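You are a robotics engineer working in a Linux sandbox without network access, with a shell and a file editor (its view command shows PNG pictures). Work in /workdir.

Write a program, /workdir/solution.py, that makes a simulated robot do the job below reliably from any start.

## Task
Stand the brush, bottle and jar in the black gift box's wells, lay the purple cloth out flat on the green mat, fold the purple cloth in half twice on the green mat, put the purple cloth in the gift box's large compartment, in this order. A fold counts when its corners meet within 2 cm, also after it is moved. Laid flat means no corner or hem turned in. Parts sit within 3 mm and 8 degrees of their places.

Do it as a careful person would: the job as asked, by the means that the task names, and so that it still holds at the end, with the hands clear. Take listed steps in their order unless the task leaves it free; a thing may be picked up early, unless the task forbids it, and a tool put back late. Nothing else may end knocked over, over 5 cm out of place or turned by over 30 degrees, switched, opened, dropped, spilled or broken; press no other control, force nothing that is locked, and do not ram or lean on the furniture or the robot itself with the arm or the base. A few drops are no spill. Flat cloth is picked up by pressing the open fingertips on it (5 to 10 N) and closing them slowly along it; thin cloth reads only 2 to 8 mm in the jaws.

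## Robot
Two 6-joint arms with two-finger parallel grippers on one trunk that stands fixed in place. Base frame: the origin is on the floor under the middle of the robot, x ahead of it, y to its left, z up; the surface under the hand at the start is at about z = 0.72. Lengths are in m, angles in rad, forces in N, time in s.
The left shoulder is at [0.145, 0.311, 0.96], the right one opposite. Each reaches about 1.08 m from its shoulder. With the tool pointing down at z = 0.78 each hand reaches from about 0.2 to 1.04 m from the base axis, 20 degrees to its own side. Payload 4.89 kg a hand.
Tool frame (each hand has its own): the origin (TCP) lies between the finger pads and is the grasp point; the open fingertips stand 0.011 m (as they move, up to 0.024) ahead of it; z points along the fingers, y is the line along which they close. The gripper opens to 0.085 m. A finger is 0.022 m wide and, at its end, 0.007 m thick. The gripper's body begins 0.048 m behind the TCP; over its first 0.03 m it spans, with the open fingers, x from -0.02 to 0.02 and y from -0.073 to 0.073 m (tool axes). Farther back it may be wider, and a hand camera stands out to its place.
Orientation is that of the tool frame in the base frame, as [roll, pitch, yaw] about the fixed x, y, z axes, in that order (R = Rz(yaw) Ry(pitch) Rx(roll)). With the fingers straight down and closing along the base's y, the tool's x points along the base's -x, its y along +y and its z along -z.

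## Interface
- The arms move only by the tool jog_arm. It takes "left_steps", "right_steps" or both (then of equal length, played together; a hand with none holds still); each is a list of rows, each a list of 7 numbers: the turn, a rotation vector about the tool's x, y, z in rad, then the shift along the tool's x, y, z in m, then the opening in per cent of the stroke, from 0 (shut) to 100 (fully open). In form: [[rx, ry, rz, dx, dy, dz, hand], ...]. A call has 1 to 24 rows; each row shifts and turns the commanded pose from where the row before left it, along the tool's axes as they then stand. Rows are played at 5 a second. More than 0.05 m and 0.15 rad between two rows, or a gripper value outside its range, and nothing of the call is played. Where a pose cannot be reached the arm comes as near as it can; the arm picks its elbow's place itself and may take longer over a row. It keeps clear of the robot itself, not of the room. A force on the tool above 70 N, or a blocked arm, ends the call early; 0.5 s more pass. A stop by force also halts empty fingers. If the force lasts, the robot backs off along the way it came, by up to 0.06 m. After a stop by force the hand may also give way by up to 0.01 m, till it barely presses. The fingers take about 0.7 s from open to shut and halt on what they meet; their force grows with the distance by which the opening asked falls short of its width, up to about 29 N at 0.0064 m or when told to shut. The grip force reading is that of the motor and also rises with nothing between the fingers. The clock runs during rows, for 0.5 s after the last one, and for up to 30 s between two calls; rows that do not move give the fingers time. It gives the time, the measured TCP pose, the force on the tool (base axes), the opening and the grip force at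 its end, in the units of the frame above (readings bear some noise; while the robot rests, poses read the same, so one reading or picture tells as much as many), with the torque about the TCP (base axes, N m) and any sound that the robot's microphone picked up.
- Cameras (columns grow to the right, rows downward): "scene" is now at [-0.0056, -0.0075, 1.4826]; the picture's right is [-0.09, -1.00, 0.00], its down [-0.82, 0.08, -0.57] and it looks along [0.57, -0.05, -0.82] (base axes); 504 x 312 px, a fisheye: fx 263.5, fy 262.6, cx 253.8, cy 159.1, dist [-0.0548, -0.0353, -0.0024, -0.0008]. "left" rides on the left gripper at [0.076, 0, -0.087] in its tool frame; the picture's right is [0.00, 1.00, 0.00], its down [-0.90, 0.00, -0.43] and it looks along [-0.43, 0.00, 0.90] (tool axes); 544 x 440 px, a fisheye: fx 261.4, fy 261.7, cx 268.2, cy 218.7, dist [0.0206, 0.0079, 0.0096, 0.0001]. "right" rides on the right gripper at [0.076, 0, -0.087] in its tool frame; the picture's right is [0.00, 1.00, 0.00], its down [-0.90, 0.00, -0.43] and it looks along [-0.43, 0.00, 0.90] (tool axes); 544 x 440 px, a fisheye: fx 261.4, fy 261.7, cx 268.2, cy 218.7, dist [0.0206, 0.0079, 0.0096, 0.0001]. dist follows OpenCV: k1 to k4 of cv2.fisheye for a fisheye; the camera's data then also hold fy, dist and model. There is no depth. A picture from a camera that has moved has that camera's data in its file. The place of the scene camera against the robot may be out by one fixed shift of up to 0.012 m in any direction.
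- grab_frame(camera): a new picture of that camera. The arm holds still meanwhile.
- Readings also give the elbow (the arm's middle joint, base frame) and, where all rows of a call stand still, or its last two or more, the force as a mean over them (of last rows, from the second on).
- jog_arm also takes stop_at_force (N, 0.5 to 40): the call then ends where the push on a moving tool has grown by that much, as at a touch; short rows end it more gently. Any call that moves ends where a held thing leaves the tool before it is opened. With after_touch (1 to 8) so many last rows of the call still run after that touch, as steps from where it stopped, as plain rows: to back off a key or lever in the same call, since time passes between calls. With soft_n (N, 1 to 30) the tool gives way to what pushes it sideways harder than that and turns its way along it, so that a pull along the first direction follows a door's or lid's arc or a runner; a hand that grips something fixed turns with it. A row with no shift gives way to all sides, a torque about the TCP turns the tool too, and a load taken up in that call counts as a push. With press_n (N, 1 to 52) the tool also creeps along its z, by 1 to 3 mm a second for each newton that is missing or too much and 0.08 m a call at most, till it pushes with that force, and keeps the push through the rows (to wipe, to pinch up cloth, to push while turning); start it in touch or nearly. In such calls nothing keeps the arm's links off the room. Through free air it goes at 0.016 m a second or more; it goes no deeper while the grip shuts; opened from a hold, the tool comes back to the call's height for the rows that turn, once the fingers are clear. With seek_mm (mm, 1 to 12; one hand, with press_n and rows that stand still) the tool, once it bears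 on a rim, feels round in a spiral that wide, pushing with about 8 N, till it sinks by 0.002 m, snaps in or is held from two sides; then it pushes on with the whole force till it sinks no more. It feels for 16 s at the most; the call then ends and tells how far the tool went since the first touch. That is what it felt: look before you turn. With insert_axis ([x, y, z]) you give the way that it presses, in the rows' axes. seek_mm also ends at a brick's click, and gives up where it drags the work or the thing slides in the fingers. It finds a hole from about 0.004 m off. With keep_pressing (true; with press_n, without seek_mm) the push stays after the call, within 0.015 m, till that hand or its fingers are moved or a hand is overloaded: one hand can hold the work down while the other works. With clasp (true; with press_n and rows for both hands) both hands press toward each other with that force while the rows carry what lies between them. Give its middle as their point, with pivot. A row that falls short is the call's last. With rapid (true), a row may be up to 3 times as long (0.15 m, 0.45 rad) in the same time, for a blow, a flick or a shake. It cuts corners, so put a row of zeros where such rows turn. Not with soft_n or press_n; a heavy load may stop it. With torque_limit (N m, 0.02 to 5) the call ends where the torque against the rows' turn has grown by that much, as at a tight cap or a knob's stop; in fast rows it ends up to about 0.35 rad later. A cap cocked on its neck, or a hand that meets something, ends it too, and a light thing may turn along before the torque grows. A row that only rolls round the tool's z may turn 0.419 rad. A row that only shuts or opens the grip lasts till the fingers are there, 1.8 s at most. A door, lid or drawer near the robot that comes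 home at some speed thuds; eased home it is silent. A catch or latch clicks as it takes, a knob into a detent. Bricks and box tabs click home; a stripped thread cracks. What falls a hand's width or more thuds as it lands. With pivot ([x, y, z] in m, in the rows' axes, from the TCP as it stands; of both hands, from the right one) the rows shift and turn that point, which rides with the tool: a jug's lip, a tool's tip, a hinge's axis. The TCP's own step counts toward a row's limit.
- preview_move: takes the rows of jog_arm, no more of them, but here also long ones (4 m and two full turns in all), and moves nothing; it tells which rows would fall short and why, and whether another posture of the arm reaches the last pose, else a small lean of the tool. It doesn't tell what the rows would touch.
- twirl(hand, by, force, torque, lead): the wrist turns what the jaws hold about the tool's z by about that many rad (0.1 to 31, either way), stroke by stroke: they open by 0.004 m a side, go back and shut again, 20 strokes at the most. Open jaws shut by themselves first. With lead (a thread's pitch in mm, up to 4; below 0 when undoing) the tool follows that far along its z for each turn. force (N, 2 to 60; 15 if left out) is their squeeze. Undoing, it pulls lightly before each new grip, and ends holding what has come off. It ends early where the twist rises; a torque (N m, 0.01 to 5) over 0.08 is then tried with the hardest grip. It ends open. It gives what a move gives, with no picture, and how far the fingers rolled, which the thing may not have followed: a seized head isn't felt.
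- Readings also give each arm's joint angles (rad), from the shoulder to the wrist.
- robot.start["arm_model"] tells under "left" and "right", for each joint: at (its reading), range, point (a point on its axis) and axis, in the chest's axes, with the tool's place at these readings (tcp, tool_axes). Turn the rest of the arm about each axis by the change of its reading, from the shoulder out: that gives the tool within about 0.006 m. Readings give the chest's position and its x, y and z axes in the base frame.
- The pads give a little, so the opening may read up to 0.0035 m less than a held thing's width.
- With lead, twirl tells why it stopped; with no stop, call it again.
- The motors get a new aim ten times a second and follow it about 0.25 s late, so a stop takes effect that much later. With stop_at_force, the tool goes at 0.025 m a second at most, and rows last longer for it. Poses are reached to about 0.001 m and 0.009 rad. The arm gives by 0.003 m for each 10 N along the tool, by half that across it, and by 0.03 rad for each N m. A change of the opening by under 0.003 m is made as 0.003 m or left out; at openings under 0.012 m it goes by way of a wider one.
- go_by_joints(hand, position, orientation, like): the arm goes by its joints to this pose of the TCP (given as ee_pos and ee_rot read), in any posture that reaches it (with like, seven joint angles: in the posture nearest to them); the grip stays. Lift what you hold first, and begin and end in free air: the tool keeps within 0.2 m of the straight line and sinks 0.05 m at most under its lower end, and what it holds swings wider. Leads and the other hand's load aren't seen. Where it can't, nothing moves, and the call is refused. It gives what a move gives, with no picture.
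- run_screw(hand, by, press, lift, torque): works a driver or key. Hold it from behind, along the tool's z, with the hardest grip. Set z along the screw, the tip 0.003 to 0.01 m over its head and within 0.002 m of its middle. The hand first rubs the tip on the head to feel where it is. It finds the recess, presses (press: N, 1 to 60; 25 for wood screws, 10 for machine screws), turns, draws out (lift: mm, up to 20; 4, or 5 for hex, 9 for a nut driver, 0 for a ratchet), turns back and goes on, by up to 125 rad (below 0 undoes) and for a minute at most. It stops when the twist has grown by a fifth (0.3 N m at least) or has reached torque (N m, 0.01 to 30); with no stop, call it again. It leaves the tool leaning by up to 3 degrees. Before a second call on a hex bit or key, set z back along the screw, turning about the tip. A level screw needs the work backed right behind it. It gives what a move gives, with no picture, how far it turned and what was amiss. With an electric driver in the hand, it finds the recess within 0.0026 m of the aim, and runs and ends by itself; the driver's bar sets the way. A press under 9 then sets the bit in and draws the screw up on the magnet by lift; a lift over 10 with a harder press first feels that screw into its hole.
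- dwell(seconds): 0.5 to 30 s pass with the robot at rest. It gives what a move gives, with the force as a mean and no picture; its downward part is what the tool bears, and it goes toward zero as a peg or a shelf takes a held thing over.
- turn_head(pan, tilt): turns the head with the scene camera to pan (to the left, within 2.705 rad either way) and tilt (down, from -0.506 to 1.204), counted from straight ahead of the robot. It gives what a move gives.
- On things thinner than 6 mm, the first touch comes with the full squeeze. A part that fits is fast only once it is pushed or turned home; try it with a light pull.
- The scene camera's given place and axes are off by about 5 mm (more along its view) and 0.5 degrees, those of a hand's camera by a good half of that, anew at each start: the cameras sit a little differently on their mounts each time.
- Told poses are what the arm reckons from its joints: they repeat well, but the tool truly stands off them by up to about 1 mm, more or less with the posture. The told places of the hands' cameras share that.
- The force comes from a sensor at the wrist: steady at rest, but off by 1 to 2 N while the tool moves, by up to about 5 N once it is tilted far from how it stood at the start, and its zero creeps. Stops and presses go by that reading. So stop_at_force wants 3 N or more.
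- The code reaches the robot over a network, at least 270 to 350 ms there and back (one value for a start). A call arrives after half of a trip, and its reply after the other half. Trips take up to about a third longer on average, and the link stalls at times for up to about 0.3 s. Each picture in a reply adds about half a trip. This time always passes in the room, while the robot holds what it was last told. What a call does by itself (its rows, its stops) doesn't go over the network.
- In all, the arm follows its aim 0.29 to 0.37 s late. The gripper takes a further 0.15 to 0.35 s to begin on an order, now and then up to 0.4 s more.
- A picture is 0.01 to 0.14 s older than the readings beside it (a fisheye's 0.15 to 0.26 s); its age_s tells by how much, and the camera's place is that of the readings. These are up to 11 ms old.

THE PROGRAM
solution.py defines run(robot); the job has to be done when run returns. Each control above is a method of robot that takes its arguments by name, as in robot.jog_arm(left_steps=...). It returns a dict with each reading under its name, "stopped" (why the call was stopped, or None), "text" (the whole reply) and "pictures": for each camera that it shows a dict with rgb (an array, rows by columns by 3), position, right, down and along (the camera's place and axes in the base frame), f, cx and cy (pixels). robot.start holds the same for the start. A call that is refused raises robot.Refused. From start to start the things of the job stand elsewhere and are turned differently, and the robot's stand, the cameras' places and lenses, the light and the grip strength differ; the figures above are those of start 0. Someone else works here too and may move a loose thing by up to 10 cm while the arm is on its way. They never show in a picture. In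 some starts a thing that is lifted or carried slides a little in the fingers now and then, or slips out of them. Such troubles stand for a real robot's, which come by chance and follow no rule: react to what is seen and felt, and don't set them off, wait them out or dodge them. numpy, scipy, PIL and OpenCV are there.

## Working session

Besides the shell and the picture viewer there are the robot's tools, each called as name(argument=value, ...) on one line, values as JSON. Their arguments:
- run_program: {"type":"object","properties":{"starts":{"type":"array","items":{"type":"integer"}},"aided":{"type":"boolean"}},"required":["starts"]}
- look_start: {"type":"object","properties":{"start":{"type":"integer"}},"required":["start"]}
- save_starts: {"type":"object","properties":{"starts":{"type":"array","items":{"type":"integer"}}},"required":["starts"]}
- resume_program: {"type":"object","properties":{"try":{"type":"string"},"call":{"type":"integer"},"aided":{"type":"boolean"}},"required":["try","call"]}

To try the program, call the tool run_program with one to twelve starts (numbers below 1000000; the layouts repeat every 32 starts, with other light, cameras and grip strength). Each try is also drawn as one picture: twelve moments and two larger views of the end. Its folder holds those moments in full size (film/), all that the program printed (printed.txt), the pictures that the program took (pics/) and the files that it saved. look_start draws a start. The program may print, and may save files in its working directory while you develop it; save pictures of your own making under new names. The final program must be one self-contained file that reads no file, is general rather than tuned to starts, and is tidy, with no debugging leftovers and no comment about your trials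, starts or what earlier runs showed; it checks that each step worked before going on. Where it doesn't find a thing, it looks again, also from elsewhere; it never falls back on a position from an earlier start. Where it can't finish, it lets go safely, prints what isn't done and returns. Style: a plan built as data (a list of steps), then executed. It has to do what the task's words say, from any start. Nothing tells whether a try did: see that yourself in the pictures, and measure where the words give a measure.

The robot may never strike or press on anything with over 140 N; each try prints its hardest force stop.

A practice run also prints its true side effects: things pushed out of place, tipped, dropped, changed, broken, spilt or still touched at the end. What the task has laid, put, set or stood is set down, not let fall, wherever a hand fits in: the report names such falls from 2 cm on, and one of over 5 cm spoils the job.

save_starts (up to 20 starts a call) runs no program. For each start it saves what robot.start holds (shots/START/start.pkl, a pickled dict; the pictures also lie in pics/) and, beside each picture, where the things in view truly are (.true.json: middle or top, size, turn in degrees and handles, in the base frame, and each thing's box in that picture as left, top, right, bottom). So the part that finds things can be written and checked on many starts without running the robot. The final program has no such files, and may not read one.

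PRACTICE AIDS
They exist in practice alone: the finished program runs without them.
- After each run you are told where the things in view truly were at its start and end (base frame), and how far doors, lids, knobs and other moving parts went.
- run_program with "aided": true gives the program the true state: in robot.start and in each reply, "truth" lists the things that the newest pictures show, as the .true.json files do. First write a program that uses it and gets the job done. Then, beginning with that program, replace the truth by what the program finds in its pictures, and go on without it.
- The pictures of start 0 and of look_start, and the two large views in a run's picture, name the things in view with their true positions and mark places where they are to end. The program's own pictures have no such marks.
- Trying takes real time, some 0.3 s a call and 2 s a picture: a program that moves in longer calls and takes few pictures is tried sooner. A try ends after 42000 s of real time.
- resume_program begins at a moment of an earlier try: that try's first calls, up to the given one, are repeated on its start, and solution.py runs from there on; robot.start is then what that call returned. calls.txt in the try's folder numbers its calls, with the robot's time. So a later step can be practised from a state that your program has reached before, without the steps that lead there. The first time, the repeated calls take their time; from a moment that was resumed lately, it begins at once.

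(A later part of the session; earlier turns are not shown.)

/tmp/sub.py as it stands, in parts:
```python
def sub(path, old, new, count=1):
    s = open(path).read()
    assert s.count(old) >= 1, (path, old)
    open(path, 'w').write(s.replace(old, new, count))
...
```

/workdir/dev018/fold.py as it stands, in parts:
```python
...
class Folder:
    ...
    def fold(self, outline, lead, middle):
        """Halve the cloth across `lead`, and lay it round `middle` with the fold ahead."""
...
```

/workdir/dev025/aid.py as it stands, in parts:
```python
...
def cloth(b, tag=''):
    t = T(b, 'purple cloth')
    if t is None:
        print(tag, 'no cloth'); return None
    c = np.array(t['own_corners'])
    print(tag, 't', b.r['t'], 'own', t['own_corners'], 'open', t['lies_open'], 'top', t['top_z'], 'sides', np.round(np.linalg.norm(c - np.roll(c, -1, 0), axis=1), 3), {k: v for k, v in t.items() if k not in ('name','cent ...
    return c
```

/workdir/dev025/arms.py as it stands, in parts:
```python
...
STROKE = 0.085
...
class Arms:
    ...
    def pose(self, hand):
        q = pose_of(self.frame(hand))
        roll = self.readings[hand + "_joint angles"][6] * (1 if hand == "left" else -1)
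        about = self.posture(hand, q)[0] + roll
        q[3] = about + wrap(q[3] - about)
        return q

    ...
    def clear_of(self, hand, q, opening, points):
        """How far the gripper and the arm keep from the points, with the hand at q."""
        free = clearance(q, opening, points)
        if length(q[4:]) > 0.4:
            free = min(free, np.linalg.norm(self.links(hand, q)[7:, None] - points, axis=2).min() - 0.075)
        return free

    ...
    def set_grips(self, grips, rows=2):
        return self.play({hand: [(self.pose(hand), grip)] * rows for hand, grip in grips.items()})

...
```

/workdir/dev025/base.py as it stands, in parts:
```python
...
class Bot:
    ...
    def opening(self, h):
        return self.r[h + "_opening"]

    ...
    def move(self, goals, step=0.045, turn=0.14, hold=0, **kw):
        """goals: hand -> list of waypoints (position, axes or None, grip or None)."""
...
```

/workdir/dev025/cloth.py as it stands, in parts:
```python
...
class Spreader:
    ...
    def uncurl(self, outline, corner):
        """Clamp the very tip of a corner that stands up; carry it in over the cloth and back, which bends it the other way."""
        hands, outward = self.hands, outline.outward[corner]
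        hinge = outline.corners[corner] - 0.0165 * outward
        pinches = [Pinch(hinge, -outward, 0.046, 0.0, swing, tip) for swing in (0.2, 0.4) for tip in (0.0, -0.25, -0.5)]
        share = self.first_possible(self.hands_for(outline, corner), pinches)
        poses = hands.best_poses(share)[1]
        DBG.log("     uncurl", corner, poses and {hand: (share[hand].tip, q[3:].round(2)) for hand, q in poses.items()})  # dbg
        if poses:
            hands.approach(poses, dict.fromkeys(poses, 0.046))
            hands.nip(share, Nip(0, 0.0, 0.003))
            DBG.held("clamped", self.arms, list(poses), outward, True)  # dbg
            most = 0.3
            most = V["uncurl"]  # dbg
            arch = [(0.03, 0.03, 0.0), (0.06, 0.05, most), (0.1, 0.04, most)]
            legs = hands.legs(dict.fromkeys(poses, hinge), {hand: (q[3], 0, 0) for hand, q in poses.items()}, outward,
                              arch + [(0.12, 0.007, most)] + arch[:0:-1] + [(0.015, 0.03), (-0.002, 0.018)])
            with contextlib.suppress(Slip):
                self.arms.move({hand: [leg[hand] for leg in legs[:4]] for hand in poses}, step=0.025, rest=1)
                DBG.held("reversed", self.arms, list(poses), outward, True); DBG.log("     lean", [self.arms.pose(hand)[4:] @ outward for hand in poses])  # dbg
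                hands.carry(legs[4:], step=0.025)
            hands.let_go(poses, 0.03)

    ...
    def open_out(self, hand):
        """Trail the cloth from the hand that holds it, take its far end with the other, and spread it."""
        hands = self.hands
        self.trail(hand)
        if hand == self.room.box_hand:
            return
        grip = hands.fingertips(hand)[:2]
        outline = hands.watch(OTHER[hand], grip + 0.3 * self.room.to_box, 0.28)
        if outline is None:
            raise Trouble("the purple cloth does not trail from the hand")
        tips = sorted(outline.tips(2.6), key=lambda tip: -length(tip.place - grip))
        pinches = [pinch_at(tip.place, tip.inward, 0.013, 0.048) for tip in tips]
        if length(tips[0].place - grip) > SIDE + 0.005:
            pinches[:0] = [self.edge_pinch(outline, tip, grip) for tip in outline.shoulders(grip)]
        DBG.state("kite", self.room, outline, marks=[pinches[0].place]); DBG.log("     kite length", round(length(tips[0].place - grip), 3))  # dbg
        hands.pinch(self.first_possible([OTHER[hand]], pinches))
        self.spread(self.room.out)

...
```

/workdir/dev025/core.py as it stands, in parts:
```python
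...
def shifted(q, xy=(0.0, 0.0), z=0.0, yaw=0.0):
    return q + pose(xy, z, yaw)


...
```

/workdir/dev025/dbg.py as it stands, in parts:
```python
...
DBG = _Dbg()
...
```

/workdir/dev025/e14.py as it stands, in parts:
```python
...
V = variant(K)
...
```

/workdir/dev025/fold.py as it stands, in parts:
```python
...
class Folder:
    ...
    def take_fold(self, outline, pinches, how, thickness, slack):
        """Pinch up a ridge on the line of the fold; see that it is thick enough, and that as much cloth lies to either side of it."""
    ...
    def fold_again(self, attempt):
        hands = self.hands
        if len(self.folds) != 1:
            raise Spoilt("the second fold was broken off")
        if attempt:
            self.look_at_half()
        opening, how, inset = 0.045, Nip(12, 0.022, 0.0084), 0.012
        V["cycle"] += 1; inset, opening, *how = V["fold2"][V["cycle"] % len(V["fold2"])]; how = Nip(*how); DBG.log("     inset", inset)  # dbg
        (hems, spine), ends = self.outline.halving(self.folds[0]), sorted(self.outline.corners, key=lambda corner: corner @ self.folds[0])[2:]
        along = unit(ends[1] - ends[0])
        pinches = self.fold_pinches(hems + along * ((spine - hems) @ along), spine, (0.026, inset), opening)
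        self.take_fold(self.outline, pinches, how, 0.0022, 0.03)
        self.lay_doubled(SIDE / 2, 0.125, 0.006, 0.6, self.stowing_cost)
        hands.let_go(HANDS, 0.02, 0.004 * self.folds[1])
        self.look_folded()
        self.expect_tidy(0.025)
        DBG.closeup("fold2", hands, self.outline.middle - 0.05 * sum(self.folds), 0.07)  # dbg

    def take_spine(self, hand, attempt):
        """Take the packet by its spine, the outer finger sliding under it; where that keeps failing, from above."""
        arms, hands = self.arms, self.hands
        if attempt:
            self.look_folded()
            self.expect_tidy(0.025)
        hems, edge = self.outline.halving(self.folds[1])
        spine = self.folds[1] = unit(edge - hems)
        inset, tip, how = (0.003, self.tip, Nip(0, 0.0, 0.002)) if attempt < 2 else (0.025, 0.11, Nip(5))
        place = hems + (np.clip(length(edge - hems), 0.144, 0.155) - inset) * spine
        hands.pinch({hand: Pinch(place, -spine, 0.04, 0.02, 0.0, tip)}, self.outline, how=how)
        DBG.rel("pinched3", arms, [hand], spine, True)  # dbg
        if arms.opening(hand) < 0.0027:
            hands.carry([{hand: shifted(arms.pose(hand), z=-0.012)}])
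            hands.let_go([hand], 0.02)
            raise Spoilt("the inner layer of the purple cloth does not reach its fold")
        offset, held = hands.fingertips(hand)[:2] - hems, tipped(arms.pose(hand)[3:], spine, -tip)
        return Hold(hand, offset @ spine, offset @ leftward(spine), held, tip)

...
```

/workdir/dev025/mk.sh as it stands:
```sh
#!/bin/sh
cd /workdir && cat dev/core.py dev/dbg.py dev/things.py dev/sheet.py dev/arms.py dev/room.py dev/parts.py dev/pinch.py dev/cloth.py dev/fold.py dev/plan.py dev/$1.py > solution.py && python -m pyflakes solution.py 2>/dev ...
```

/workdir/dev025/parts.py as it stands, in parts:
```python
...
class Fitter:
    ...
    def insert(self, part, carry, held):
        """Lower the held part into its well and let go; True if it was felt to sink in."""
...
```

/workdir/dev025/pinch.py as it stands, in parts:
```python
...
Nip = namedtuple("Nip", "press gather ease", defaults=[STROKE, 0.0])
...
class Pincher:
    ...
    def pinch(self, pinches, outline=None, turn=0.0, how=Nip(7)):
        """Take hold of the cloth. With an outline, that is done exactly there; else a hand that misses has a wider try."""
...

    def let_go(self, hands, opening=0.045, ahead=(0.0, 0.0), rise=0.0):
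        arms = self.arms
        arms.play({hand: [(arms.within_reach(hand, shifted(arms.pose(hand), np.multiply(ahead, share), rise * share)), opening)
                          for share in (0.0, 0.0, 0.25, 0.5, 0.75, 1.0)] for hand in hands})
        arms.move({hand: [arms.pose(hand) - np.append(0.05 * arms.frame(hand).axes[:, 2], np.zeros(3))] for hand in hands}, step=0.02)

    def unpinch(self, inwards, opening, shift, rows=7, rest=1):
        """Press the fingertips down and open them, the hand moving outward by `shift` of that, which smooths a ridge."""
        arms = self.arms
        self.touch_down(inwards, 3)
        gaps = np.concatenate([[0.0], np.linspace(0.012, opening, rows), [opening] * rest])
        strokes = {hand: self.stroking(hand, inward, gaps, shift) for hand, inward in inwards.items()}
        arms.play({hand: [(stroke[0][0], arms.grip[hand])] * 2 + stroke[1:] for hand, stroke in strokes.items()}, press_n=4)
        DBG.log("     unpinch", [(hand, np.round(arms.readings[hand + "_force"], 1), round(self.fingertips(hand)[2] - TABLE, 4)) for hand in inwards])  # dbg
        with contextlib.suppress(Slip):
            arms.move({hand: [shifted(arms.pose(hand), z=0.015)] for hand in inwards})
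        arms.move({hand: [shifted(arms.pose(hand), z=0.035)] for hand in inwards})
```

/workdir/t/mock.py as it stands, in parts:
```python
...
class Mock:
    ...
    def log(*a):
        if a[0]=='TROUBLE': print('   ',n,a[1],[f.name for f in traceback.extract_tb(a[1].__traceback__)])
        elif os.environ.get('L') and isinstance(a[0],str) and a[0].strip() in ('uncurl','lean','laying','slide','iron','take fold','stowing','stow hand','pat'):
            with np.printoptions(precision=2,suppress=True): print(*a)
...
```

View /workdir/v/a.png

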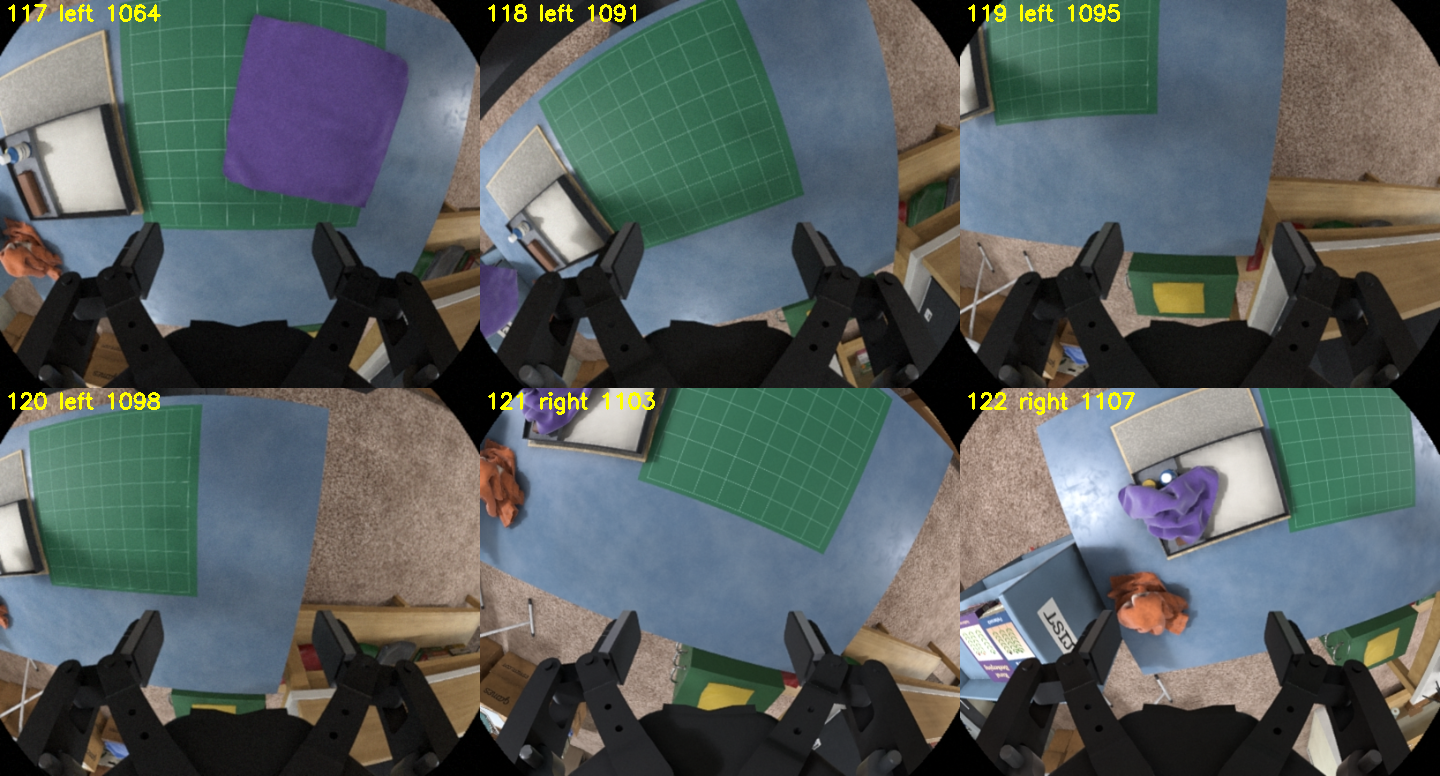

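```bash
cd /workdir; for d in runs/025_start*; do echo $d; grep "FOLDED\|untidy\|STEP \(even\|put\|fold\)" $d/log.txt | cut -c1-150 | sed 's/ the purple cloth//; s/real.*//' ; done
```

```text
runs/025_start128
 696.8 STEP fold in half 0 
 776.1 FOLDED1 [(11, [-1, 7, -8]), (3, [2, -2, -1])]
 776.1 STEP fold in half again 0 
 837.6 FOLDED2 23 [[-5, -1, 2], [-7, -6, 2], [2, -1, 4], [11, 8, 1]]
 837.6      untidy 0.0085 0.025
 848.8 STEP even up the layers of 0 
 890.1 FOLDED2 16 [[-4, 1, 2], [-6, -5, 2], [2, 1, 4], [7, 3, 1]]
 901.2      untidy 0.0061 0.025
 901.2      untidy 0.0061 0.0135
 901.2 STEP put in the large compartment 0 
 965.4 FOLDED2 12 [[-3, 2, 15], [-5, -5, 15], [5, 1, 18], [3, 2, 13]]
 974.5      untidy 0.0044 0.0135
runs/025_start130
 777.3 STEP fold in half 0 
 851.9 FOLDED1 [(9, [1, 4, 8]), (14, [-1, 12, 7])]
 851.9 STEP fold in half again 0 
 927.3 FOLDED2 19 [[10, 5, 1], [3, -2, 15], [-7, 1, 2], [-6, -4, 1]]
 927.3      untidy 0.0056 0.025
 938.5 STEP even up the layers of 0 
 980.8 FOLDED2 15 [[7, 4, 1], [3, 0, 13], [-4, 0, 2], [-6, -4, 1]]
 992.0      untidy 0.0059 0.025
 992.0      untidy 0.0059 0.0135
 992.0 STEP put in the large compartment 0 
1056.5 FOLDED2 13 [[4, 2, 13], [3, -2, 25], [-4, 1, 15], [-3, -2, 13]]
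1067.1      untidy 0.0057 0.0135
runs/025_start133
 912.5 STEP fold in half 0 
 989.0 FOLDED1 [(10, [-1, -10, 2]), (6, [-3, 0, -5])]
 989.0 STEP fold in half again 0 
1061.0 FOLDED2 16 [[-5, 1, 12], [-6, -2, 4], [6, 3, 1], [5, -2, 10]]
1061.0      untidy 0.0044 0.025
1071.8 STEP even up the layers of 0 
1113.1 FOLDED2 15 [[-4, 2, 12], [-6, -2, 4], [6, 2, 1], [4, -2, 11]]
1124.2      untidy 0.0036 0.025
1124.2      untidy 0.0036 0.0135
1124.2 STEP put in the large compartment 0 
1192.3 FOLDED2 17 [[-5, 1, 25], [-6, -1, 16], [5, 5, 13], [6, -4, 22]]
1201.5      untidy 0.006 0.0135
runs/025_start135
 648.7 STEP fold in half 0 
 721.4 FOLDED1 [(6, [-1, -4, 4]), (8, [0, -7, 4])]
 721.4 STEP fold in half again 0 
 791.7 FOLDED2 27 [[8, -6, 1], [12, -6, 6], [-10, 2, 3], [-9, 10, 3]]
 791.7      untidy 0.011 0.025
 802.5 STEP even up the layers of 0 
1650.2 STEP fold in half 0 
1720.1 FOLDED1 [(6, [3, -4, -3]), (6, [1, -6, 0])]
1720.1 STEP fold in half again 0 
1789.0 FOLDED2 21 [[-4, 6, 1], [-7, 4, 3], [0, -4, 7], [11, -6, 1]]
1789.0      untidy 0.0054 0.025
1799.8 STEP even up the layers of 0 
1839.7 FOLDED2 15 [[-4, 5, 1], [-6, 2, 3], [2, -6, 7], [8, -2, 1]]
1850.4      untidy 0.0051 0.025
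1850.4      untidy 0.0051 0.0135
1850.4 STEP put in the large compartment 0 
1919.7 FOLDED2 14 [[-3, 5, 14], [-5, 2, 17], [3, -6, 20], [4, -1, 13]]
1928.6      untidy 0.0061 0.0135
runs/025_start138
 782.5 STEP fold in half 0 
 863.3 FOLDED1 [(10, [0, -4, 9]), (9, [1, -8, 4])]
 863.3 STEP fold in half again 0 
 936.7 FOLDED2 17 [[-2, 0, 16], [-1, 0, 4], [-1, 0, 2], [5, -1, 1]]
 936.7      untidy 0.0105 0.025
 947.9 STEP even up the layers of 0 
 990.1 FOLDED2 23 [[-4, -2, 17], [-4, -2, 4], [-4, 2, 1], [12, 3, 1]]
1001.2      untidy 0.0092 0.025
1043.3 FOLDED2 24 [[-4, -4, 17], [-5, -3, 5], [-4, 3, 3], [13, 4, 1]]
1054.3      untidy 0.0094 0.025
1054.3      untidy 0.0094 0.0135
1054.3 STEP put in the large compartment 0 
1117.2 FOLDED2 21 [[-3, -3, 30], [-3, -3, 17], [-2, 4, 14], [8, 2, 13]]
1126.4      untidy 0.0089 0.0135
runs/025_start141
 575.2 STEP fold in half 0 
 648.5 FOLDED1 [(6, [4, -4, -1]), (5, [0, -5, 0])]
 648.5 STEP fold in half again 0 
 715.1 FOLDED2 15 [[-2, 2, 1], [-5, 4, 8], [0, -3, 8], [6, -3, 1]]
 715.1      untidy 0.0046 0.025
 726.2 STEP even up the layers of 0 
 767.6 FOLDED2 17 [[-1, -1, 1], [-5, 3, 9], [-1, 0, 10], [8, -3, 1]]
 778.6      untidy 0.0042 0.025
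 778.6      untidy 0.0042 0.0135
 778.6 STEP put in the large compartment 0 
 841.7 FOLDED2 12 [[1, -3, 14], [-3, 4, 22], [-1, 1, 23], [3, -1, 13]]
 851.0      untidy 0.0039 0.0135
runs/025_start144
1093.0 STEP fold in half 0 
1168.7 FOLDED1 [(7, [-1, -1, 7]), (7, [-2, -3, 6])]
1168.7 STEP fold in half again 0 
1230.5 FOLDED2 15 [[0, 3, 13], [8, 3, 1], [-3, -2, 1], [-6, -4, 2]]
1230.5      untidy 0.0047 0.025
1240.8 STEP even up the layers of 0 
1284.3 FOLDED2 17 [[1, 1, 16], [6, 3, 1], [-2, -1, 1], [-5, -3, 1]]
1294.7      untidy 0.0044 0.025
1294.7      untidy 0.0044 0.0135
1294.7 STEP put in the large compartment 0 
1360.9 FOLDED2 14 [[-1, 1, 26], [5, 2, 13], [0, 0, 13], [-4, -3, 13]]
1370.7      untidy 0.0037 0.0135
runs/025_start147
1054.7 STEP fold in half 0 
1132.6 STEP fold in half 0 
1292.3 STEP fold in half 0 
1368.8 FOLDED1 [(9, [-4, -6, 5]), (10, [-5, -9, 2])]
1368.8 STEP fold in half again 0 
1441.6 FOLDED2 26 [[4, 11, 8], [7, 5, 1], [-10, -9, 2], [-1, -7, 4]]
1441.6      untidy 0.0119 0.025
1452.5 STEP even up the layers of 0 
runs/025_start149
 916.3 STEP fold in half 0 
 987.5 FOLDED1 [(4, [0, 3, -2]), (7, [1, 6, -3])]
 987.5 STEP fold in half again 0 
1053.2 FOLDED2 22 [[-5, 2, 5], [0, 2, 7], [10, -10, 1], [-5, 6, 3]]
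1053.2      untidy 0.0087 0.025
1064.0 STEP even up the layers of 0 
1104.6 FOLDED2 24 [[-4, 0, 5], [0, 1, 6], [11, -9, 1], [-6, 8, 1]]
1115.7      untidy 0.0059 0.025
1115.7      untidy 0.0059 0.0135
1115.7 STEP put in the large compartment 0 
1184.4 FOLDED2 17 [[-3, 0, 18], [-1, 2, 20], [8, -7, 13], [-4, 5, 15]]
1194.5      untidy 0.0046 0.0135
runs/025_start152
 760.5 STEP fold in half 0 
 836.1 FOLDED1 [(8, [1, 2, -8]), (4, [1, -2, -3])]
 836.1 STEP fold in half again 0 
 898.0 FOLDED2 17 [[1, 3, 4], [7, 4, 1], [-1, -2, 9], [-7, -5, 4]]
 898.0      untidy 0.0089 0.025
 908.7 STEP even up the layers of 0 
 949.2 FOLDED2 12 [[-2, 1, 3], [6, 2, 1], [2, -1, 9], [-5, -2, 4]]
 959.9      untidy 0.005 0.025
 959.9      untidy 0.005 0.0135
 959.9 STEP put in the large compartment 0 
1025.8 FOLDED2 7 [[-2, 2, 15], [3, -3, 13], [1, 2, 17], [-2, -1, 16]]
1035.0      untidy 0.005 0.0135
runs/025_start153
 701.2 STEP fold in half 0 
 778.3 FOLDED1 [(8, [1, -8, -2]), (6, [2, -3, -5])]
 778.3 STEP fold in half again 0 
 833.9 FOLDED2 21 [[-6, -1, 9], [-4, -3, 3], [10, 8, 1], [1, -5, 10]]
 833.9      untidy 0.0051 0.025
 844.9 STEP even up the layers of 0 
 885.3 FOLDED2 15 [[-6, -1, 11], [1, -1, 3], [3, 6, 1], [1, -3, 11]]
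 896.2      untidy 0.0035 0.025
 896.2      untidy 0.0035 0.0135
 896.2 STEP put in the large compartment 0 
 967.8 FOLDED2 14 [[-5, 1, 21], [-3, -1, 15], [6, -1, 13], [1, 0, 22]]
 977.1      untidy 0.0065 0.0135
runs/025_start159
1004.6 STEP fold in half 0 
1089.9 FOLDED1 [(4, [1, -1, 4]), (3, [-1, -1, 3])]
1089.9 STEP fold in half again 0 
1164.9 FOLDED2 18 [[12, 4, 7], [-3, -2, 13], [-4, 1, 5], [-5, -2, 4]]
1164.9      untidy 0.004 0.025
1176.3 STEP even up the layers of 0 
1218.9 FOLDED2 20 [[10, 6, 5], [-4, -5, 13], [-3, 1, 5], [-4, -1, 4]]
1230.3      untidy 0.0053 0.025
1230.3      untidy 0.0053 0.0135
1230.3 STEP put in the large compartment 0 
1302.6 FOLDED2 14 [[8, 1, 16], [-2, -3, 24], [-3, 2, 17], [-3, 0, 15]]
1315.3      untidy 0.0032 0.0135
```

```bash
cd /workdir; for s in 128 130 133 138 141 144 149 152 153 159; do echo $s; awk '/STEP fold the purple cloth in half again/{p=1} p' runs/025_start$s/log.txt | grep "FOLDED2\|hanging\|carried\|pinched3\|stowing\|laying" | sed 's/  */ /g; s/ v [0-9]*//; s/lead.*tip/tip/; s/, /,/g' | cut -c1-130; done
```

```text
128
 805.9 laying 0.58 tip 0.6 at [ 0.676 -0.146]
 814.4 hanging [0.0044,0.0044] [[-3,76,-137],[-12,68,-138],[-13,70,-128],[7,83,-119]]
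 819.6 carried [0.0041,0.0041] [[-133,80,-5],[-136,75,-5],[-127,80,-3],[-117,89,-6]]
 837.6 FOLDED2 23 [[-5,-1,2],[-7,-6,2],[2,-1,4],[11,8,1]]
 864.1 pinched3 [0.0031] [[-134,74,-20],[-136,69,-19],[-128,73,-17],[-118,81,-20]]
 864.1 stowing right [0.127 0.6 0.128] [-0.9999 0.0148]
 869.6 hanging3 [0.0031] [[19,61,-147],[-2,59,-148],[-7,66,-137],[26,62,-136]]
 876.2 carried3 [0.0031] [[-142,70,-6],[-144,64,-6],[-135,70,-4],[-131,72,-7]]
 890.1 FOLDED2 16 [[-4,1,2],[-6,-5,2],[2,1,4],[7,3,1]]
 937.8 pinched3 [0.0044] [[-134,75,-18],[-137,68,-18],[-128,74,-16],[-123,76,-19]]
 937.8 stowing left [0.337 0.45 0.128] [-1. 0.0017]
 945.5 hanging3 [0.0044] [[5,58,-149],[-19,55,-148],[-22,64,-136],[13,57,-142]]
 951.4 carried3 [0.0031] [[-143,66,-5],[-145,59,-5],[-135,65,-1],[-137,66,-7]]
 965.4 FOLDED2 12 [[-3,2,15],[-5,-5,15],[5,1,18],[3,2,13]]
130
 890.9 laying 1.04 tip 0.6 at [ 0.7037 -0.1964]
 902.8 hanging [0.0032,0.0037] [[17,68,-130],[-17,64,-129],[-5,71,-138],[11,64,-137]]
 907.8 carried [0.0037,0.0044] [[-119,80,-8],[-127,73,5],[-136,77,-7],[-137,72,-8]]
 927.3 FOLDED2 19 [[10,5,1],[3,-2,15],[-7,1,2],[-6,-4,1]]
 954.2 pinched3 [0.0032] [[-121,75,-20],[-129,67,-6],[-138,71,-19],[-137,66,-20]]
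 954.2 stowing right [0.132 0.6 0.128] [-0.9997 0.0237]
 959.6 hanging3 [0.0032] [[30,54,-140],[-9,66,-138],[10,59,-147],[22,51,-147]]
 966.3 carried3 [0.0037] [[-135,70,-7],[-138,66,5],[-146,67,-5],[-147,63,-6]]
 980.8 FOLDED2 15 [[7,4,1],[3,0,13],[-4,0,2],[-6,-4,1]]
1027.2 pinched3 [0.0044] [[-125,74,-20],[-129,69,-8],[-137,71,-19],[-138,67,-20]]
1027.2 stowing left [0.341 0.45 0.128] [-1. -0.0082]
1036.3 hanging3 [0.0039] [[30,58,-140],[-10,65,-137],[11,58,-145],[22,54,-145]]
1042.4 carried3 [0.0039] [[-134,70,-7],[-134,66,5],[-142,69,-5],[-141,66,-7]]
1056.5 FOLDED2 13 [[4,2,13],[3,-2,25],[-4,1,15],[-3,-2,13]]
133
1027.3 laying 0.59 tip 0.6 at [ 0.676 -0.198]
1036.0 hanging [0.0044,0.0048] [[-12,72,-139],[12,72,-139],[18,76,-132],[-8,70,-127]]
1041.7 carried [0.0044,0.004] [[-137,79,4],[-137,76,-5],[-125,81,-7],[-127,76,2]]
1061.0 FOLDED2 16 [[-5,1,12],[-6,-2,4],[6,3,1],[5,-2,10]]
1087.1 pinched3 [0.0032] [[-135,73,-8],[-135,71,-17],[-123,76,-19],[-125,71,-10]]
1087.1 stowing right [0.125 0.6 0.128] [-0.9999 -0.015 ]
1092.4 hanging3 [0.0032] [[-7,70,-141],[22,60,-142],[29,60,-138],[-3,67,-129]]
1099.0 carried3 [0.0032] [[-140,69,4],[-142,66,-3],[-131,70,-7],[-132,66,3]]
1113.1 FOLDED2 15 [[-4,2,12],[-6,-2,4],[6,2,1],[4,-2,11]]
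1162.2 pinched3 [0.0032] [[-135,72,-9],[-136,69,-17],[-125,73,-20],[-126,68,-10]]
1162.2 stowing left [0.631 0.45 0.127] [-0.0619 -0.9981]
1171.8 hanging3 [0.0028] [[-1,66,-144],[27,50,-144],[38,51,-137],[1,56,-133]]
1177.7 carried3 [0.0028] [[-138,70,5],[-140,68,-4],[-129,74,-7],[-128,65,2]]
1192.3 FOLDED2 17 [[-5,1,25],[-6,-1,16],[5,5,13],[6,-4,22]]
138
 901.7 laying 0.8 tip 0.6 at [ 0.676 -0.098]
 911.5 hanging [0.0033,0.0044] [[-29,74,-129],[-13,73,-129],[20,74,-131],[23,67,-128]]
 917.4 carried [0.0033,0.004] [[-134,76,8],[-132,76,-5],[-132,76,-7],[-125,76,-8]]
 936.7 FOLDED2 17 [[-2,0,16],[-1,0,4],[-1,0,2],[5,-1,1]]
 963.7 pinched3 [0.004] [[-132,73,-5],[-130,73,-17],[-131,73,-19],[-123,72,-20]]
 963.7 stowing right [0.126 0.6 0.126] [-0.9995 -0.0303]
 969.2 hanging3 [0.0035] [[-33,60,-137],[-23,62,-138],[22,63,-142],[29,60,-134]]
 975.9 carried3 [0.0035] [[-141,64,10],[-141,64,-4],[-142,69,-7],[-126,69,-7]]
 990.1 FOLDED2 23 [[-4,-2,17],[-4,-2,4],[-4,2,1],[12,3,1]]
1016.8 pinched3 [0.0033] [[-132,71,-4],[-132,72,-17],[-132,76,-20],[-116,77,-20]]
1016.8 stowing right [0.128 0.6 0.125] [-0.997 -0.0779]
1022.2 hanging3 [0.0033] [[-37,60,-138],[-25,61,-141],[23,60,-145],[31,57,-135]]
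1028.8 carried3 [0.0033] [[-141,62,9],[-142,64,-3],[-142,70,-5],[-126,70,-7]]
1043.3 FOLDED2 24 [[-4,-4,17],[-5,-3,5],[-4,3,3],[13,4,1]]
1089.1 pinched3 [0.0033] [[-131,70,-4],[-132,71,-16],[-130,77,-18],[-114,76,-20]]
1089.1 stowing left [0.269 0.45 0.125] [-0.9992 -0.0411]
1097.4 hanging3 [0.0033] [[-29,54,-141],[-21,52,-144],[22,61,-146],[29,58,-135]]
1103.2 carried3 [0.0035] [[-141,63,9],[-142,63,-4],[-141,70,-7],[-131,68,-8]]
1117.2 FOLDED2 21 [[-3,-3,30],[-3,-3,17],[-2,4,14],[8,2,13]]
141
 682.2 laying 0.49 tip 0.6 at [0.548 0.008]
 690.9 hanging [0.0036,0.004] [[18,-74,-132],[-11,-73,-135],[-12,-85,-128],[19,-79,-127]]
 695.9 carried [0.0036,0.004] [[-135,-72,-8],[-138,-70,-1],[-133,-77,-1],[-127,-78,-8]]
 715.1 FOLDED2 15 [[-2,2,1],[-5,4,8],[0,-3,8],[6,-3,1]]
 741.6 pinched3 [0.0036] [[-131,-68,-19],[-134,-67,-12],[-128,-73,-12],[-122,-73,-19]]
 741.6 stowing left [0.129 0.6 0.127] [-0.9999 0.0102]
 747.0 hanging3 [0.0033] [[23,-52,-139],[-14,-58,-141],[-20,-70,-133],[27,-58,-137]]
 753.5 carried3 [0.0036] [[-137,-68,-7],[-140,-64,2],[-136,-67,3],[-128,-71,-7]]
 767.6 FOLDED2 17 [[-1,-1,1],[-5,3,9],[-1,0,10],[8,-3,1]]
 813.0 pinched3 [0.0033] [[-130,-72,-20],[-134,-68,-12],[-130,-72,-11],[-121,-75,-20]]
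 813.0 stowing right [0.313 0.45 0.125] [-0.9376 0.3477]
 821.6 hanging3 [0.0026] [[30,-52,-142],[-2,-61,-144],[-6,-69,-138],[31,-54,-140]]
 827.4 carried3 [0.0033] [[-136,-71,-7],[-139,-65,2],[-138,-68,3],[-133,-70,-8]]
 841.7 FOLDED2 12 [[1,-3,14],[-3,4,22],[-1,1,23],[3,-1,13]]
144
1197.9 laying 0.9 tip 0.6 at [ 0.654 -0.296]
1207.4 hanging [0.0031,0.0036] [[-14,71,-128],[19,70,-129],[14,73,-134],[-6,67,-136]]
1212.2 carried [0.0036,0.0036] [[-131,82,4],[-123,82,-8],[-134,78,-8],[-138,76,-7]]
1230.5 FOLDED2 15 [[0,3,13],[8,3,1],[-3,-2,1],[-6,-4,2]]
1259.5 pinched3 [0.0031] [[-131,74,-7],[-124,74,-19],[-134,70,-19],[-138,68,-18]]
1259.5 stowing right [0.132 0.6 0.127] [-1. -0.0008]
1264.7 hanging3 [0.0031] [[-2,61,-141],[31,47,-142],[27,49,-144],[5,54,-147]]
1270.8 carried3 [0.0031] [[-137,69,7],[-133,71,-8],[-141,67,-8],[-144,65,-8]]
1284.3 FOLDED2 17 [[1,1,16],[6,3,1],[-2,-1,1],[-5,-3,1]]
1333.4 pinched3 [0.0031] [[-128,74,-3],[-122,76,-18],[-130,71,-18],[-134,69,-18]]
1333.4 stowing right [0.365 0.45 0.127] [-0.993 0.1179]
1340.6 hanging3 [0.0028] [[-7,62,-138],[28,51,-139],[23,50,-141],[4,55,-143]]
1346.1 carried3 [0.0031] [[-137,67,4],[-131,68,-9],[-137,67,-9],[-140,63,-9]]
1360.9 FOLDED2 14 [[-1,1,26],[5,2,13],[0,0,13],[-4,-3,13]]
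149
1020.8 laying 0.52 tip 0.6 at [0.524 0.008]
1029.5 hanging [0.004,0.004] [[4,-74,-140],[-16,-76,-132],[19,-86,-126],[7,-68,-138]]
1034.3 carried [0.0032,0.004] [[-139,-76,-4],[-133,-76,-2],[-123,-88,-8],[-139,-72,-6]]
1053.2 FOLDED2 22 [[-5,2,5],[0,2,7],[10,-10,1],[-5,6,3]]
1079.1 pinched3 [0.0028] [[-137,-68,-16],[-132,-68,-14],[-121,-80,-20],[-136,-63,-18]]
1079.1 stowing left [0.125 0.6 0.128] [-0.9999 0.0124]
1084.4 hanging3 [0.0028] [[4,-64,-145],[-10,-66,-139],[25,-72,-133],[5,-59,-144]]
1090.8 carried3 [0.0028] [[-142,-68,-4],[-138,-67,-2],[-127,-77,-8],[-144,-60,-7]]
1104.6 FOLDED2 24 [[-4,0,5],[0,1,6],[11,-9,1],[-6,8,1]]
1156.2 pinched3 [0.0032] [[-136,-69,-16],[-132,-67,-14],[-121,-78,-19],[-137,-60,-19]]
1156.2 stowing right [0.352 0.45 0.127] [-0.9949 -0.1005]
1164.1 hanging3 [0.0028] [[-3,-68,-144],[-17,-68,-137],[17,-77,-133],[-1,-63,-143]]
1170.1 carried3 [0.0036] [[-138,-71,-2],[-136,-68,0],[-127,-77,-7],[-139,-66,-5]]
1184.4 FOLDED2 17 [[-3,0,18],[-1,2,20],[8,-7,13],[-4,5,15]]
152
 866.8 laying 0.59 tip 0.6 at [ 0.726 -0.148]
 875.5 hanging [0.0049,0.003] [[27,85,-125],[31,82,-124],[-6,82,-126],[12,75,-133]]
 880.3 carried [0.0046,0.0034] [[-127,89,-4],[-122,89,-7],[-131,81,1],[-136,81,-4]]
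 898.0 FOLDED2 17 [[1,3,4],[7,4,1],[-1,-2,9],[-7,-5,4]]
 923.5 pinched3 [0.0034] [[-127,78,-17],[-122,79,-20],[-129,71,-13],[-136,68,-17]]
 923.5 stowing right [0.13 0.6 0.128] [-0.9998 -0.022 ]
 928.7 hanging3 [0.003] [[13,70,-141],[18,68,-137],[-15,74,-130],[-6,65,-142]]
 935.1 carried3 [0.0034] [[-140,69,-5],[-132,70,-7],[-137,67,0],[-143,66,-4]]
 949.2 FOLDED2 12 [[-2,1,3],[6,2,1],[2,-1,9],[-5,-2,4]]
 992.0 pinched3 [0.0034] [[-132,76,-18],[-124,76,-20],[-127,74,-13],[-134,73,-17]]
 992.0 stowing right [0.738 0.45 0.127] [0.0344 0.9994]
 999.6 hanging3 [0.003] [[9,72,-140],[12,64,-137],[-17,78,-127],[-8,66,-141]]
1005.4 carried3 [0.0034] [[-137,74,-4],[-134,68,-6],[-135,73,-2],[-139,71,-3]]
1025.8 FOLDED2 7 [[-2,2,15],[3,-3,13],[1,2,17],[-2,-1,16]]
153
 800.6 laying 0.76 tip 0.6 at [ 0.524 -0.08 ]
 809.7 hanging [0.0036,0.0032] [[1,71,-143],[4,68,-141],[12,80,-131],[-22,67,-132]]
 814.6 carried [0.004,0.004] [[-141,74,1],[-139,72,-6],[-126,84,-8],[-134,71,1]]
 833.9 FOLDED2 21 [[-6,-1,9],[-4,-3,3],[10,8,1],[1,-5,10]]
 859.8 pinched3 [0.0032] [[-138,68,-12],[-136,66,-19],[-122,78,-20],[-131,64,-12]]
 859.8 stowing right [0.126 0.6 0.127] [-0.9991 0.0424]
 865.1 hanging3 [0.0032] [[-7,56,-150],[2,56,-147],[1,65,-142],[-21,41,-143]]
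 871.5 carried3 [0.0032] [[-146,65,3],[-138,66,-5],[-137,73,-7],[-138,64,3]]
 885.3 FOLDED2 15 [[-6,-1,11],[1,-1,3],[3,6,1],[1,-3,11]]
 937.0 pinched3 [0.0043] [[-138,69,-10],[-130,69,-18],[-129,76,-20],[-131,67,-10]]
 937.0 stowing right [0.528 0.45 0.127] [-0.162 0.9868]
 948.2 hanging3 [0.0032] [[-1,60,-149],[8,56,-144],[9,63,-143],[-16,48,-143]]
 954.1 carried3 [0.0032] [[-142,72,0],[-141,69,-6],[-132,70,-8],[-135,71,1]]
 967.8 FOLDED2 14 [[-5,1,21],[-3,-1,15],[6,-1,13],[1,0,22]]
159
1130.6 laying 0.73 tip 0.6 at [0.5672 0.1716]
1140.3 hanging [0.0048,0.004] [[6,73,-130],[-22,73,-126],[-15,76,-130],[2,74,-133]]
1145.3 carried [0.0048,0.004] [[-120,78,-1],[-135,71,5],[-135,75,-3],[-136,72,-4]]
1164.9 FOLDED2 18 [[12,4,7],[-3,-2,13],[-4,1,5],[-5,-2,4]]
1192.3 pinched3 [0.0044] [[-117,75,-14],[-132,69,-8],[-133,72,-16],[-134,70,-17]]
1192.3 stowing left [0.13 0.6 0.127] [-0.7075 -0.7067]
1197.8 hanging3 [0.0032] [[33,65,-132],[3,60,-140],[12,65,-140],[27,56,-142]]
1204.2 carried3 [0.0032] [[-123,75,-3],[-136,64,5],[-136,70,-3],[-137,68,-4]]
1218.9 FOLDED2 20 [[10,6,5],[-4,-5,13],[-3,1,5],[-4,-1,4]]
1270.2 pinched3 [0.0027] [[-121,75,-14],[-134,64,-7],[-134,70,-15],[-135,68,-16]]
1270.2 stowing right [0.964 0.45 0.127] [-0.4795 -0.8776]
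1279.9 hanging3 [0.0027] [[22,42,-141],[-5,50,-134],[10,50,-138],[14,40,-144]]
1286.3 carried3 [0.0027] [[-126,73,-5],[-135,68,3],[-137,74,-4],[-137,72,-5]]
1302.6 FOLDED2 14 [[8,1,16],[-2,-3,24],[-3,2,17],[-3,0,15]]
```

```bash
cd /workdir; cat t/sub.py; cat > t/ed26.py <<'E'
import sys; sys.path.insert(0,'t')
from sub import *
sub('dev/pinch.py','''        arms.move({hand: [shifted(arms.pose(hand), z=0.035)] for hand in inwards})
''','''        arms.move({hand: [shifted(arms.pose(hand), z=0.035)] for hand in inwards})
        self.free_fingers(inwards)
''')
sub('dev/pinch.py','''    def let_go(self, hands''','''    def free_fingers(self, hands):
        """Open the hands wide where there is room, so that no cloth stays caught on a finger."""
        obstacles = self.room.obstacles()
        roomy = [hand for hand in hands if self.arms.clear_of(hand, self.arms.pose(hand), STROKE, obstacles) > 0.002]
        if roomy:
            self.arms.set_grips(dict.fromkeys(roomy, STROKE), 3)

    def let_go(self, hands''')
sub('dev/cloth.py','''            most = 0.3
            most = V["uncurl"]  # dbg
            arch = [(0.03, 0.03, 0.0), (0.06, 0.05, most), (0.1, 0.04, most)]
            legs = hands.legs(dict.fromkeys(poses, hinge), {hand: (q[3], 0, 0) for hand, q in poses.items()}, outward,
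                              arch + [(0.12, 0.007, most)] + arch[:0:-1] + [(0.015, 0.03), (-0.002, 0.018)])
''','''            arch = [(0.03, 0.03, 0.0), (0.06, 0.05, 0.35), (0.1, 0.04, 0.35)]
            legs = hands.legs(dict.fromkeys(poses, hinge), {hand: (q[3], 0, 0) for hand, q in poses.items()}, outward,
                              arch + [(0.12, 0.007, 0.35)] + arch[:0:-1] + [(0.015, 0.03), (-0.002, 0.018)])
''')
sub('dev/fold.py','''        opening, how, inset = 0.045, Nip(12, 0.022, 0.0084), 0.012
        V["cycle"] += 1; inset, opening, *how = V["fold2"][V["cycle"] % len(V["fold2"])]; how = Nip(*how); DBG.log("     inset", inset)  # dbg
''','')
sub('dev/fold.py','''spine, (0.026, inset), opening)
        self.take_fold(self.outline, pinches, how, 0.0022, 0.03)''','''spine, (0.026, 0.012), 0.045)
        self.take_fold(self.outline, pinches, Nip(12, 0.022, 0.0084), 0.0022, 0.03)''')
sub('dev/fold.py','arms.opening(hand) < 0.0027:','arms.opening(hand) < 0.00255:')
E
python t/ed26.py; grep -n "V\[" dev/{core,things,sheet,arms,room,parts,pinch,cloth,fold,plan}.py; cat dev/e14.py | head -50; cat t/mock.py
```

```text
def sub(path, old, new, count=1):
    s = open(path).read()
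    assert s.count(old) >= 1, (path, old)
    open(path, 'w').write(s.replace(old, new, count))
def between(path, first, last, new):
    """replace from the start of `first` up to (not including) `last`"""
    s = open(path).read(); i = s.index(first); j = len(s) if last is None else s.index(last, i + 1)
    open(path, 'w').write(s[:i] + new + s[j:])


ORDER = [0, 3, 4, 6, 9, 10, 16, 19, 20, 23, 25, 31]
K = ORDER.index(START) if START in ORDER else 0
ST = [("spine", 0.004, 0.052), ("spine", 0.014, 0.05), ("middle", 0.047, 0.055), ("corner", 0.014, 0.055), ("spine", 0.002, 0.044)]


def variant(k):
    return dict(heel=[0.0, 0.012, 0.025][k % 3], single=k // 3 % 2, cap=560, open1=[0.039, 0.043][k // 2 % 2], open2=[0.043, 0.047][k % 2], inset2=[0.024, 0.03][k // 6 % 2],
                lays=["ABCD", "BCDA", "CDAB", "DABC", "FGDB", "GFBD"][k % 6], sweep=[0.02, 0.045][k // 3 % 2], stow=[ST[k % 4], ST[(k + 1 + k // 4) % 5]])


V = variant(K)


def run(robot):
    room = Workplace(robot); DBG.arms = room.arms; DBG.note(robot.start); hands = Pincher(room); S = Spreader(hands); F = Folder(hands)

    def tried(step, count):
        for k in range(count):
            try:
                return step(k)
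            except Trouble as t:
                DBG.log('TROUBLE', t); S.put_down()
                if isinstance(t, Stuck): room.park()
        raise Trouble('gave up')
    tried(room.survey, 3); tried(room.calibrate, 3); tried(lambda k: room.find_box(room.box_hand), 2)
    for p in PARTS:
        t = DBG.truth.get(DBG.NAMES[p.name])
        if t: room.parts[p.name] = Frame(np.array(t['centre']) - UP * p.height / 2, turned(UP * np.radians(t['yaw'])))
    DBG.log('PARTS DONE real', time.time() - DBG.t0)
    for k in range(K, K + 60, 5):
        V.update(variant(k)); DBG.log(V)
        try:
            S.lay_flat(); DBG.log('FLAT')
            tried(F.fold_once, 4)
            tried(F.fold_again, 4)
            F.stow(0)
            if DBG.now() < V['cap'] + 220: F.stow(1)
        except Trouble as t:
            DBG.log('TROUBLE', t); S.put_down()
        except SystemExit:
            S.put_down(); break
        except Exception:
            DBG.log(traceback.format_exc()); print('crash'); break
        if DBG.now() > V['cap'] - 150: break
    DBG.log('real', time.time() - DBG.t0)
"""dry run of the cloth steps on a kinematic stand-in (no physics)"""
import sys, os, pickle, json, glob
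import numpy as np
sys.path.insert(0,'/workdir/t')
os.makedirs('/tmp/mock_start4',exist_ok=True); os.chdir('/tmp/mock_start4')
src=open('/workdir/solution.py').read(); exec(compile(src,'solution.py','exec'),globals())
def truth_of(s):
    T={}
    for f in glob.glob(f'/workdir/shots/{s}/pics/*.true.json'):
        j=json.load(open(f))
        for t in (j if isinstance(j,list) else j['things']): T[t['name']]=t
    return T
class Mock:
    class Refused(Exception): pass
    def __init__(s,n):
        s.start=pickle.load(open(f'/workdir/shots/{n}/start.pkl','rb')); s.r={k:v for k,v in s.start.items() if k!='pictures'}; s.worst=(9,); s.lean=0; s.short=0
    def reply(s,**k): return dict(s.r,text='',**k)
    def frame(s,h): return Frame(s.r[h+'_ee_pos'],Rotation.from_euler('xyz',s.r[h+'_ee_rot']).as_matrix())
    def jog_arm(s,**k):
        stopped=None; hands=[h for h in HANDS if h+'_steps' in k]
        for i in range(len(k[hands[0]+'_steps'])):
            for h in hands:
                row=np.array(k[h+'_steps'][i]); m=3 if k.get('rapid') else 1
                if length(row[:3])>0.15*m and not (length(row[:2])<1e-6 and abs(row[2])<0.419) or length(row[3:6])>0.05*m or not -1e-9<=row[6]<=100+1e-9: raise s.Refused(str(row))
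                old=s.frame(h); f=old*Frame(row[3:6],turned(row[:3])); op=row[6]*0.00085
                if 'stop_at_force' in k and (f(UP*fingertip(op))[2]<TABLE+0.001 or f.place[2]>0.95 and i>2): stopped='touch'
                s.r[h+'_ee_pos']=f.place; s.r[h+'_ee_rot']=Rotation.from_matrix(f.axes).as_euler('xyz')
                s.r[h+'_opening']=max(op,0.0031); s.r[h+'_grasp_force']=20*(op==0)
                dy=wrap(pose_of(f)[3]-pose_of(old)[3]-s.arms.posture(h,pose_of(f))[0]+s.arms.posture(h,pose_of(old))[0])
                j=list(s.r[h+'_joint angles']); j[6]+=dy*(1 if h=='left' else -1); s.r[h+'_joint angles']=j
                if os.environ.get('X') and (length(pose_of(f)[4:])>0.8 or s.arms.stretch(h,pose_of(f))>0.012): print(h,pose_of(f).round(2),round(s.arms.stretch(h,pose_of(f)),3),[x.name for x in traceback.extract_stack()[-8:-3]])
                s.lean=max(s.lean,length(pose_of(f)[4:])); s.short=max(s.short,s.arms.stretch(h,pose_of(f)))
            a=s.arms.apart({h:pose_of(s.frame(h)) for h in HANDS}); s.worst=min(s.worst,(round(a,3),traceback.extract_stack()[-5].name,traceback.extract_stack()[-6].name))
            if a<0 and os.environ.get('W'): print(round(a,3),traceback.extract_stack()[-5].name,traceback.extract_stack()[-6].name,[pose_of(s.frame(h)).round(2).tolist() for h in HANDS])
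            s.r['t']+=0.2
            if stopped: break
        s.r['t']+=1
        return s.reply(stopped=stopped)
    def grab_frame(s,camera): return s.reply(pictures=s.start['pictures'],stopped=None)
    def turn_head(s,**k): return s.reply(stopped=None)
def poly(c,pts,room): 
    P=np.array([c+room.out*a+room.left*b for a,b in pts]); return Outline(np.vstack([np.linspace(a,b,40,endpoint=False) for a,b in zip(P,np.roll(P,-1,0))]),False)
def setup(n):
    T=truth_of(n); r=Mock(n); room=Workplace(r); r.arms=room.arms; b=T['black gift box']; DBG.arms=room.arms; DBG.truth=T
    room.box=Frame(np.array(b['centre'])-UP*0.015,turned(UP*np.radians(b['yaw']))); room.mat=np.array(T['green mat']['top'][:2])
    room.to_box=max([heading(np.radians(T['green mat']['yaw'])+k*np.pi/2) for k in range(4)],key=lambda w:w@(room.box.place[:2]-room.mat))
    room.out=max(leftward(room.to_box),-leftward(room.to_box),key=lambda w:w[0]); room.left=leftward(room.out)
    room.box_hand='left' if room.to_box@room.left>0 else 'right'
    bd=T.get('care set board'); c=np.array(bd.get('centre',bd.get('top'))[:2]) if bd else room.mat+0.39*room.to_box
    room.board=at_height(c+oblong(BOARD[:2],0.005)[0]@np.array([heading(np.radians(bd['yaw'])),leftward(heading(np.radians(bd['yaw'])))] if bd else [room.to_box,room.out]),TABLE+0.008)
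    return T,r,room
if __name__=='__main__':
  for n in map(int,sys.argv[1:]):
    T,r,room=setup(n); Workplace.PATIENCE=1e9; H=Pincher(room); S=Spreader(H); F=Folder(H); V['cap']=1e9; t0=time.time()
    for p in PARTS: room.parts[p.name]=Fitter(room).seat(p)
    h=SIDE/2; sq=[(h,h),(-h,h),(-h,-h),(h,-h)]; sg=1 if room.box_hand=='left' else -1
    script=[lambda xy:poly(np.array(T['purple cloth']['centre'][:2]),[(0.1,0),(0,0.06),(-0.07,0),(0,-0.08)],room)]*2+[
      lambda xy:poly(xy,[(0,-0.3*sg),(0.06,-0.05*sg),(0,0.03*sg),(-0.06,-0.05*sg)],room),
      lambda xy:poly(xy,[(-0.06,0),(0.14,-0.19),(0.14,0.19)],room),
      lambda xy:poly(xy,[(h,0.1),(-h,0.1),(-h,-0.1),(h,-0.1)],room),
      lambda xy:poly(xy,[(0.1,h),(-0.13,h),(-0.13,-h),(0.1,-h)],room),
      ] if os.environ.get('FULL') else [lambda xy:poly(S.work_spot(),sq,room)]*2
    def rect(xy,lead,a,b):
        P=np.array([xy+lead*a*i+leftward(lead)*b*j for i,j in ((1,1),(-1,1),(-1,-1),(1,-1))]); return Outline(np.vstack([np.linspace(p,q,40,endpoint=False) for p,q in zip(P,np.roll(P,-1,0))]),False)
    def cloth_outline(views,near,*a,**k):
        xy=np.array(near[:2])
        if len(F.folds)==2: return rect(xy,F.folds[1],h/2,h/2)
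        if len(F.folds)==1: return rect(xy,F.folds[0],h/2,h)
        return script.pop(0)(xy) if script else poly(xy,sq,room)
    marks=[]
    DBG.heights=lambda *a:None; Pincher.corner_heights=(lambda f:lambda s,o:f(s,o)*0)(Pincher.corner_heights)
    def log(*a):
        if a[0]=='TROUBLE': print('   ',n,a[1],[f.name for f in traceback.extract_tb(a[1].__traceback__)])
        elif os.environ.get('L') and isinstance(a[0],str) and a[0].strip() in ('uncurl','lean','laying','slide','iron','take fold','stowing','stow hand','pat'):
            with np.printoptions(precision=2,suppress=True): print(*a)
    DBG.log=log
    def mark(t): marks.append('%s %.3f %.2f'%(t,r.worst[0],r.lean)); r.worst=(9,); r.lean=0
    st=Pincher.still_there; Pincher.still_there=lambda s,*a: st(s,*a) or True; room.find_box=lambda h:None; hr=F.hem_reaches; F.hem_reaches=lambda h:(hr(h),[0.13])[1]
    try:
        V.update(variant(int(os.environ.get('K',n)))); V["cap"]=1e9; S.lay_flat(0); o=H.find(); mark('flat')
        for i in range(4): S.iron(o,i); S.crimp(o,i); S.uncurl(o,i); o=H.find()
        mark("iron"); S.turn_over(o); mark("over"); H.seen_at=S.mat_spot(); F.fold_once(0); mark('f1'); F.fold_again(0); mark('f2'); F.even_up(0); mark('even'); F.stow(0); mark('stow'); res='ok'
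    except Trouble as t: res=str(t)+str([f.name for f in traceback.extract_tb(t.__traceback__)])
    except IndexError: res='script ran out'
    Pincher.still_there=st
    print(n,res,len(script),'t',round(r.r['t']),' | '.join(marks),'short',round(r.short,3),'work',S.work_spot().round(2),'mat',room.mat.round(2),S.mat_spot().round(2),round(time.time()-t0))
```

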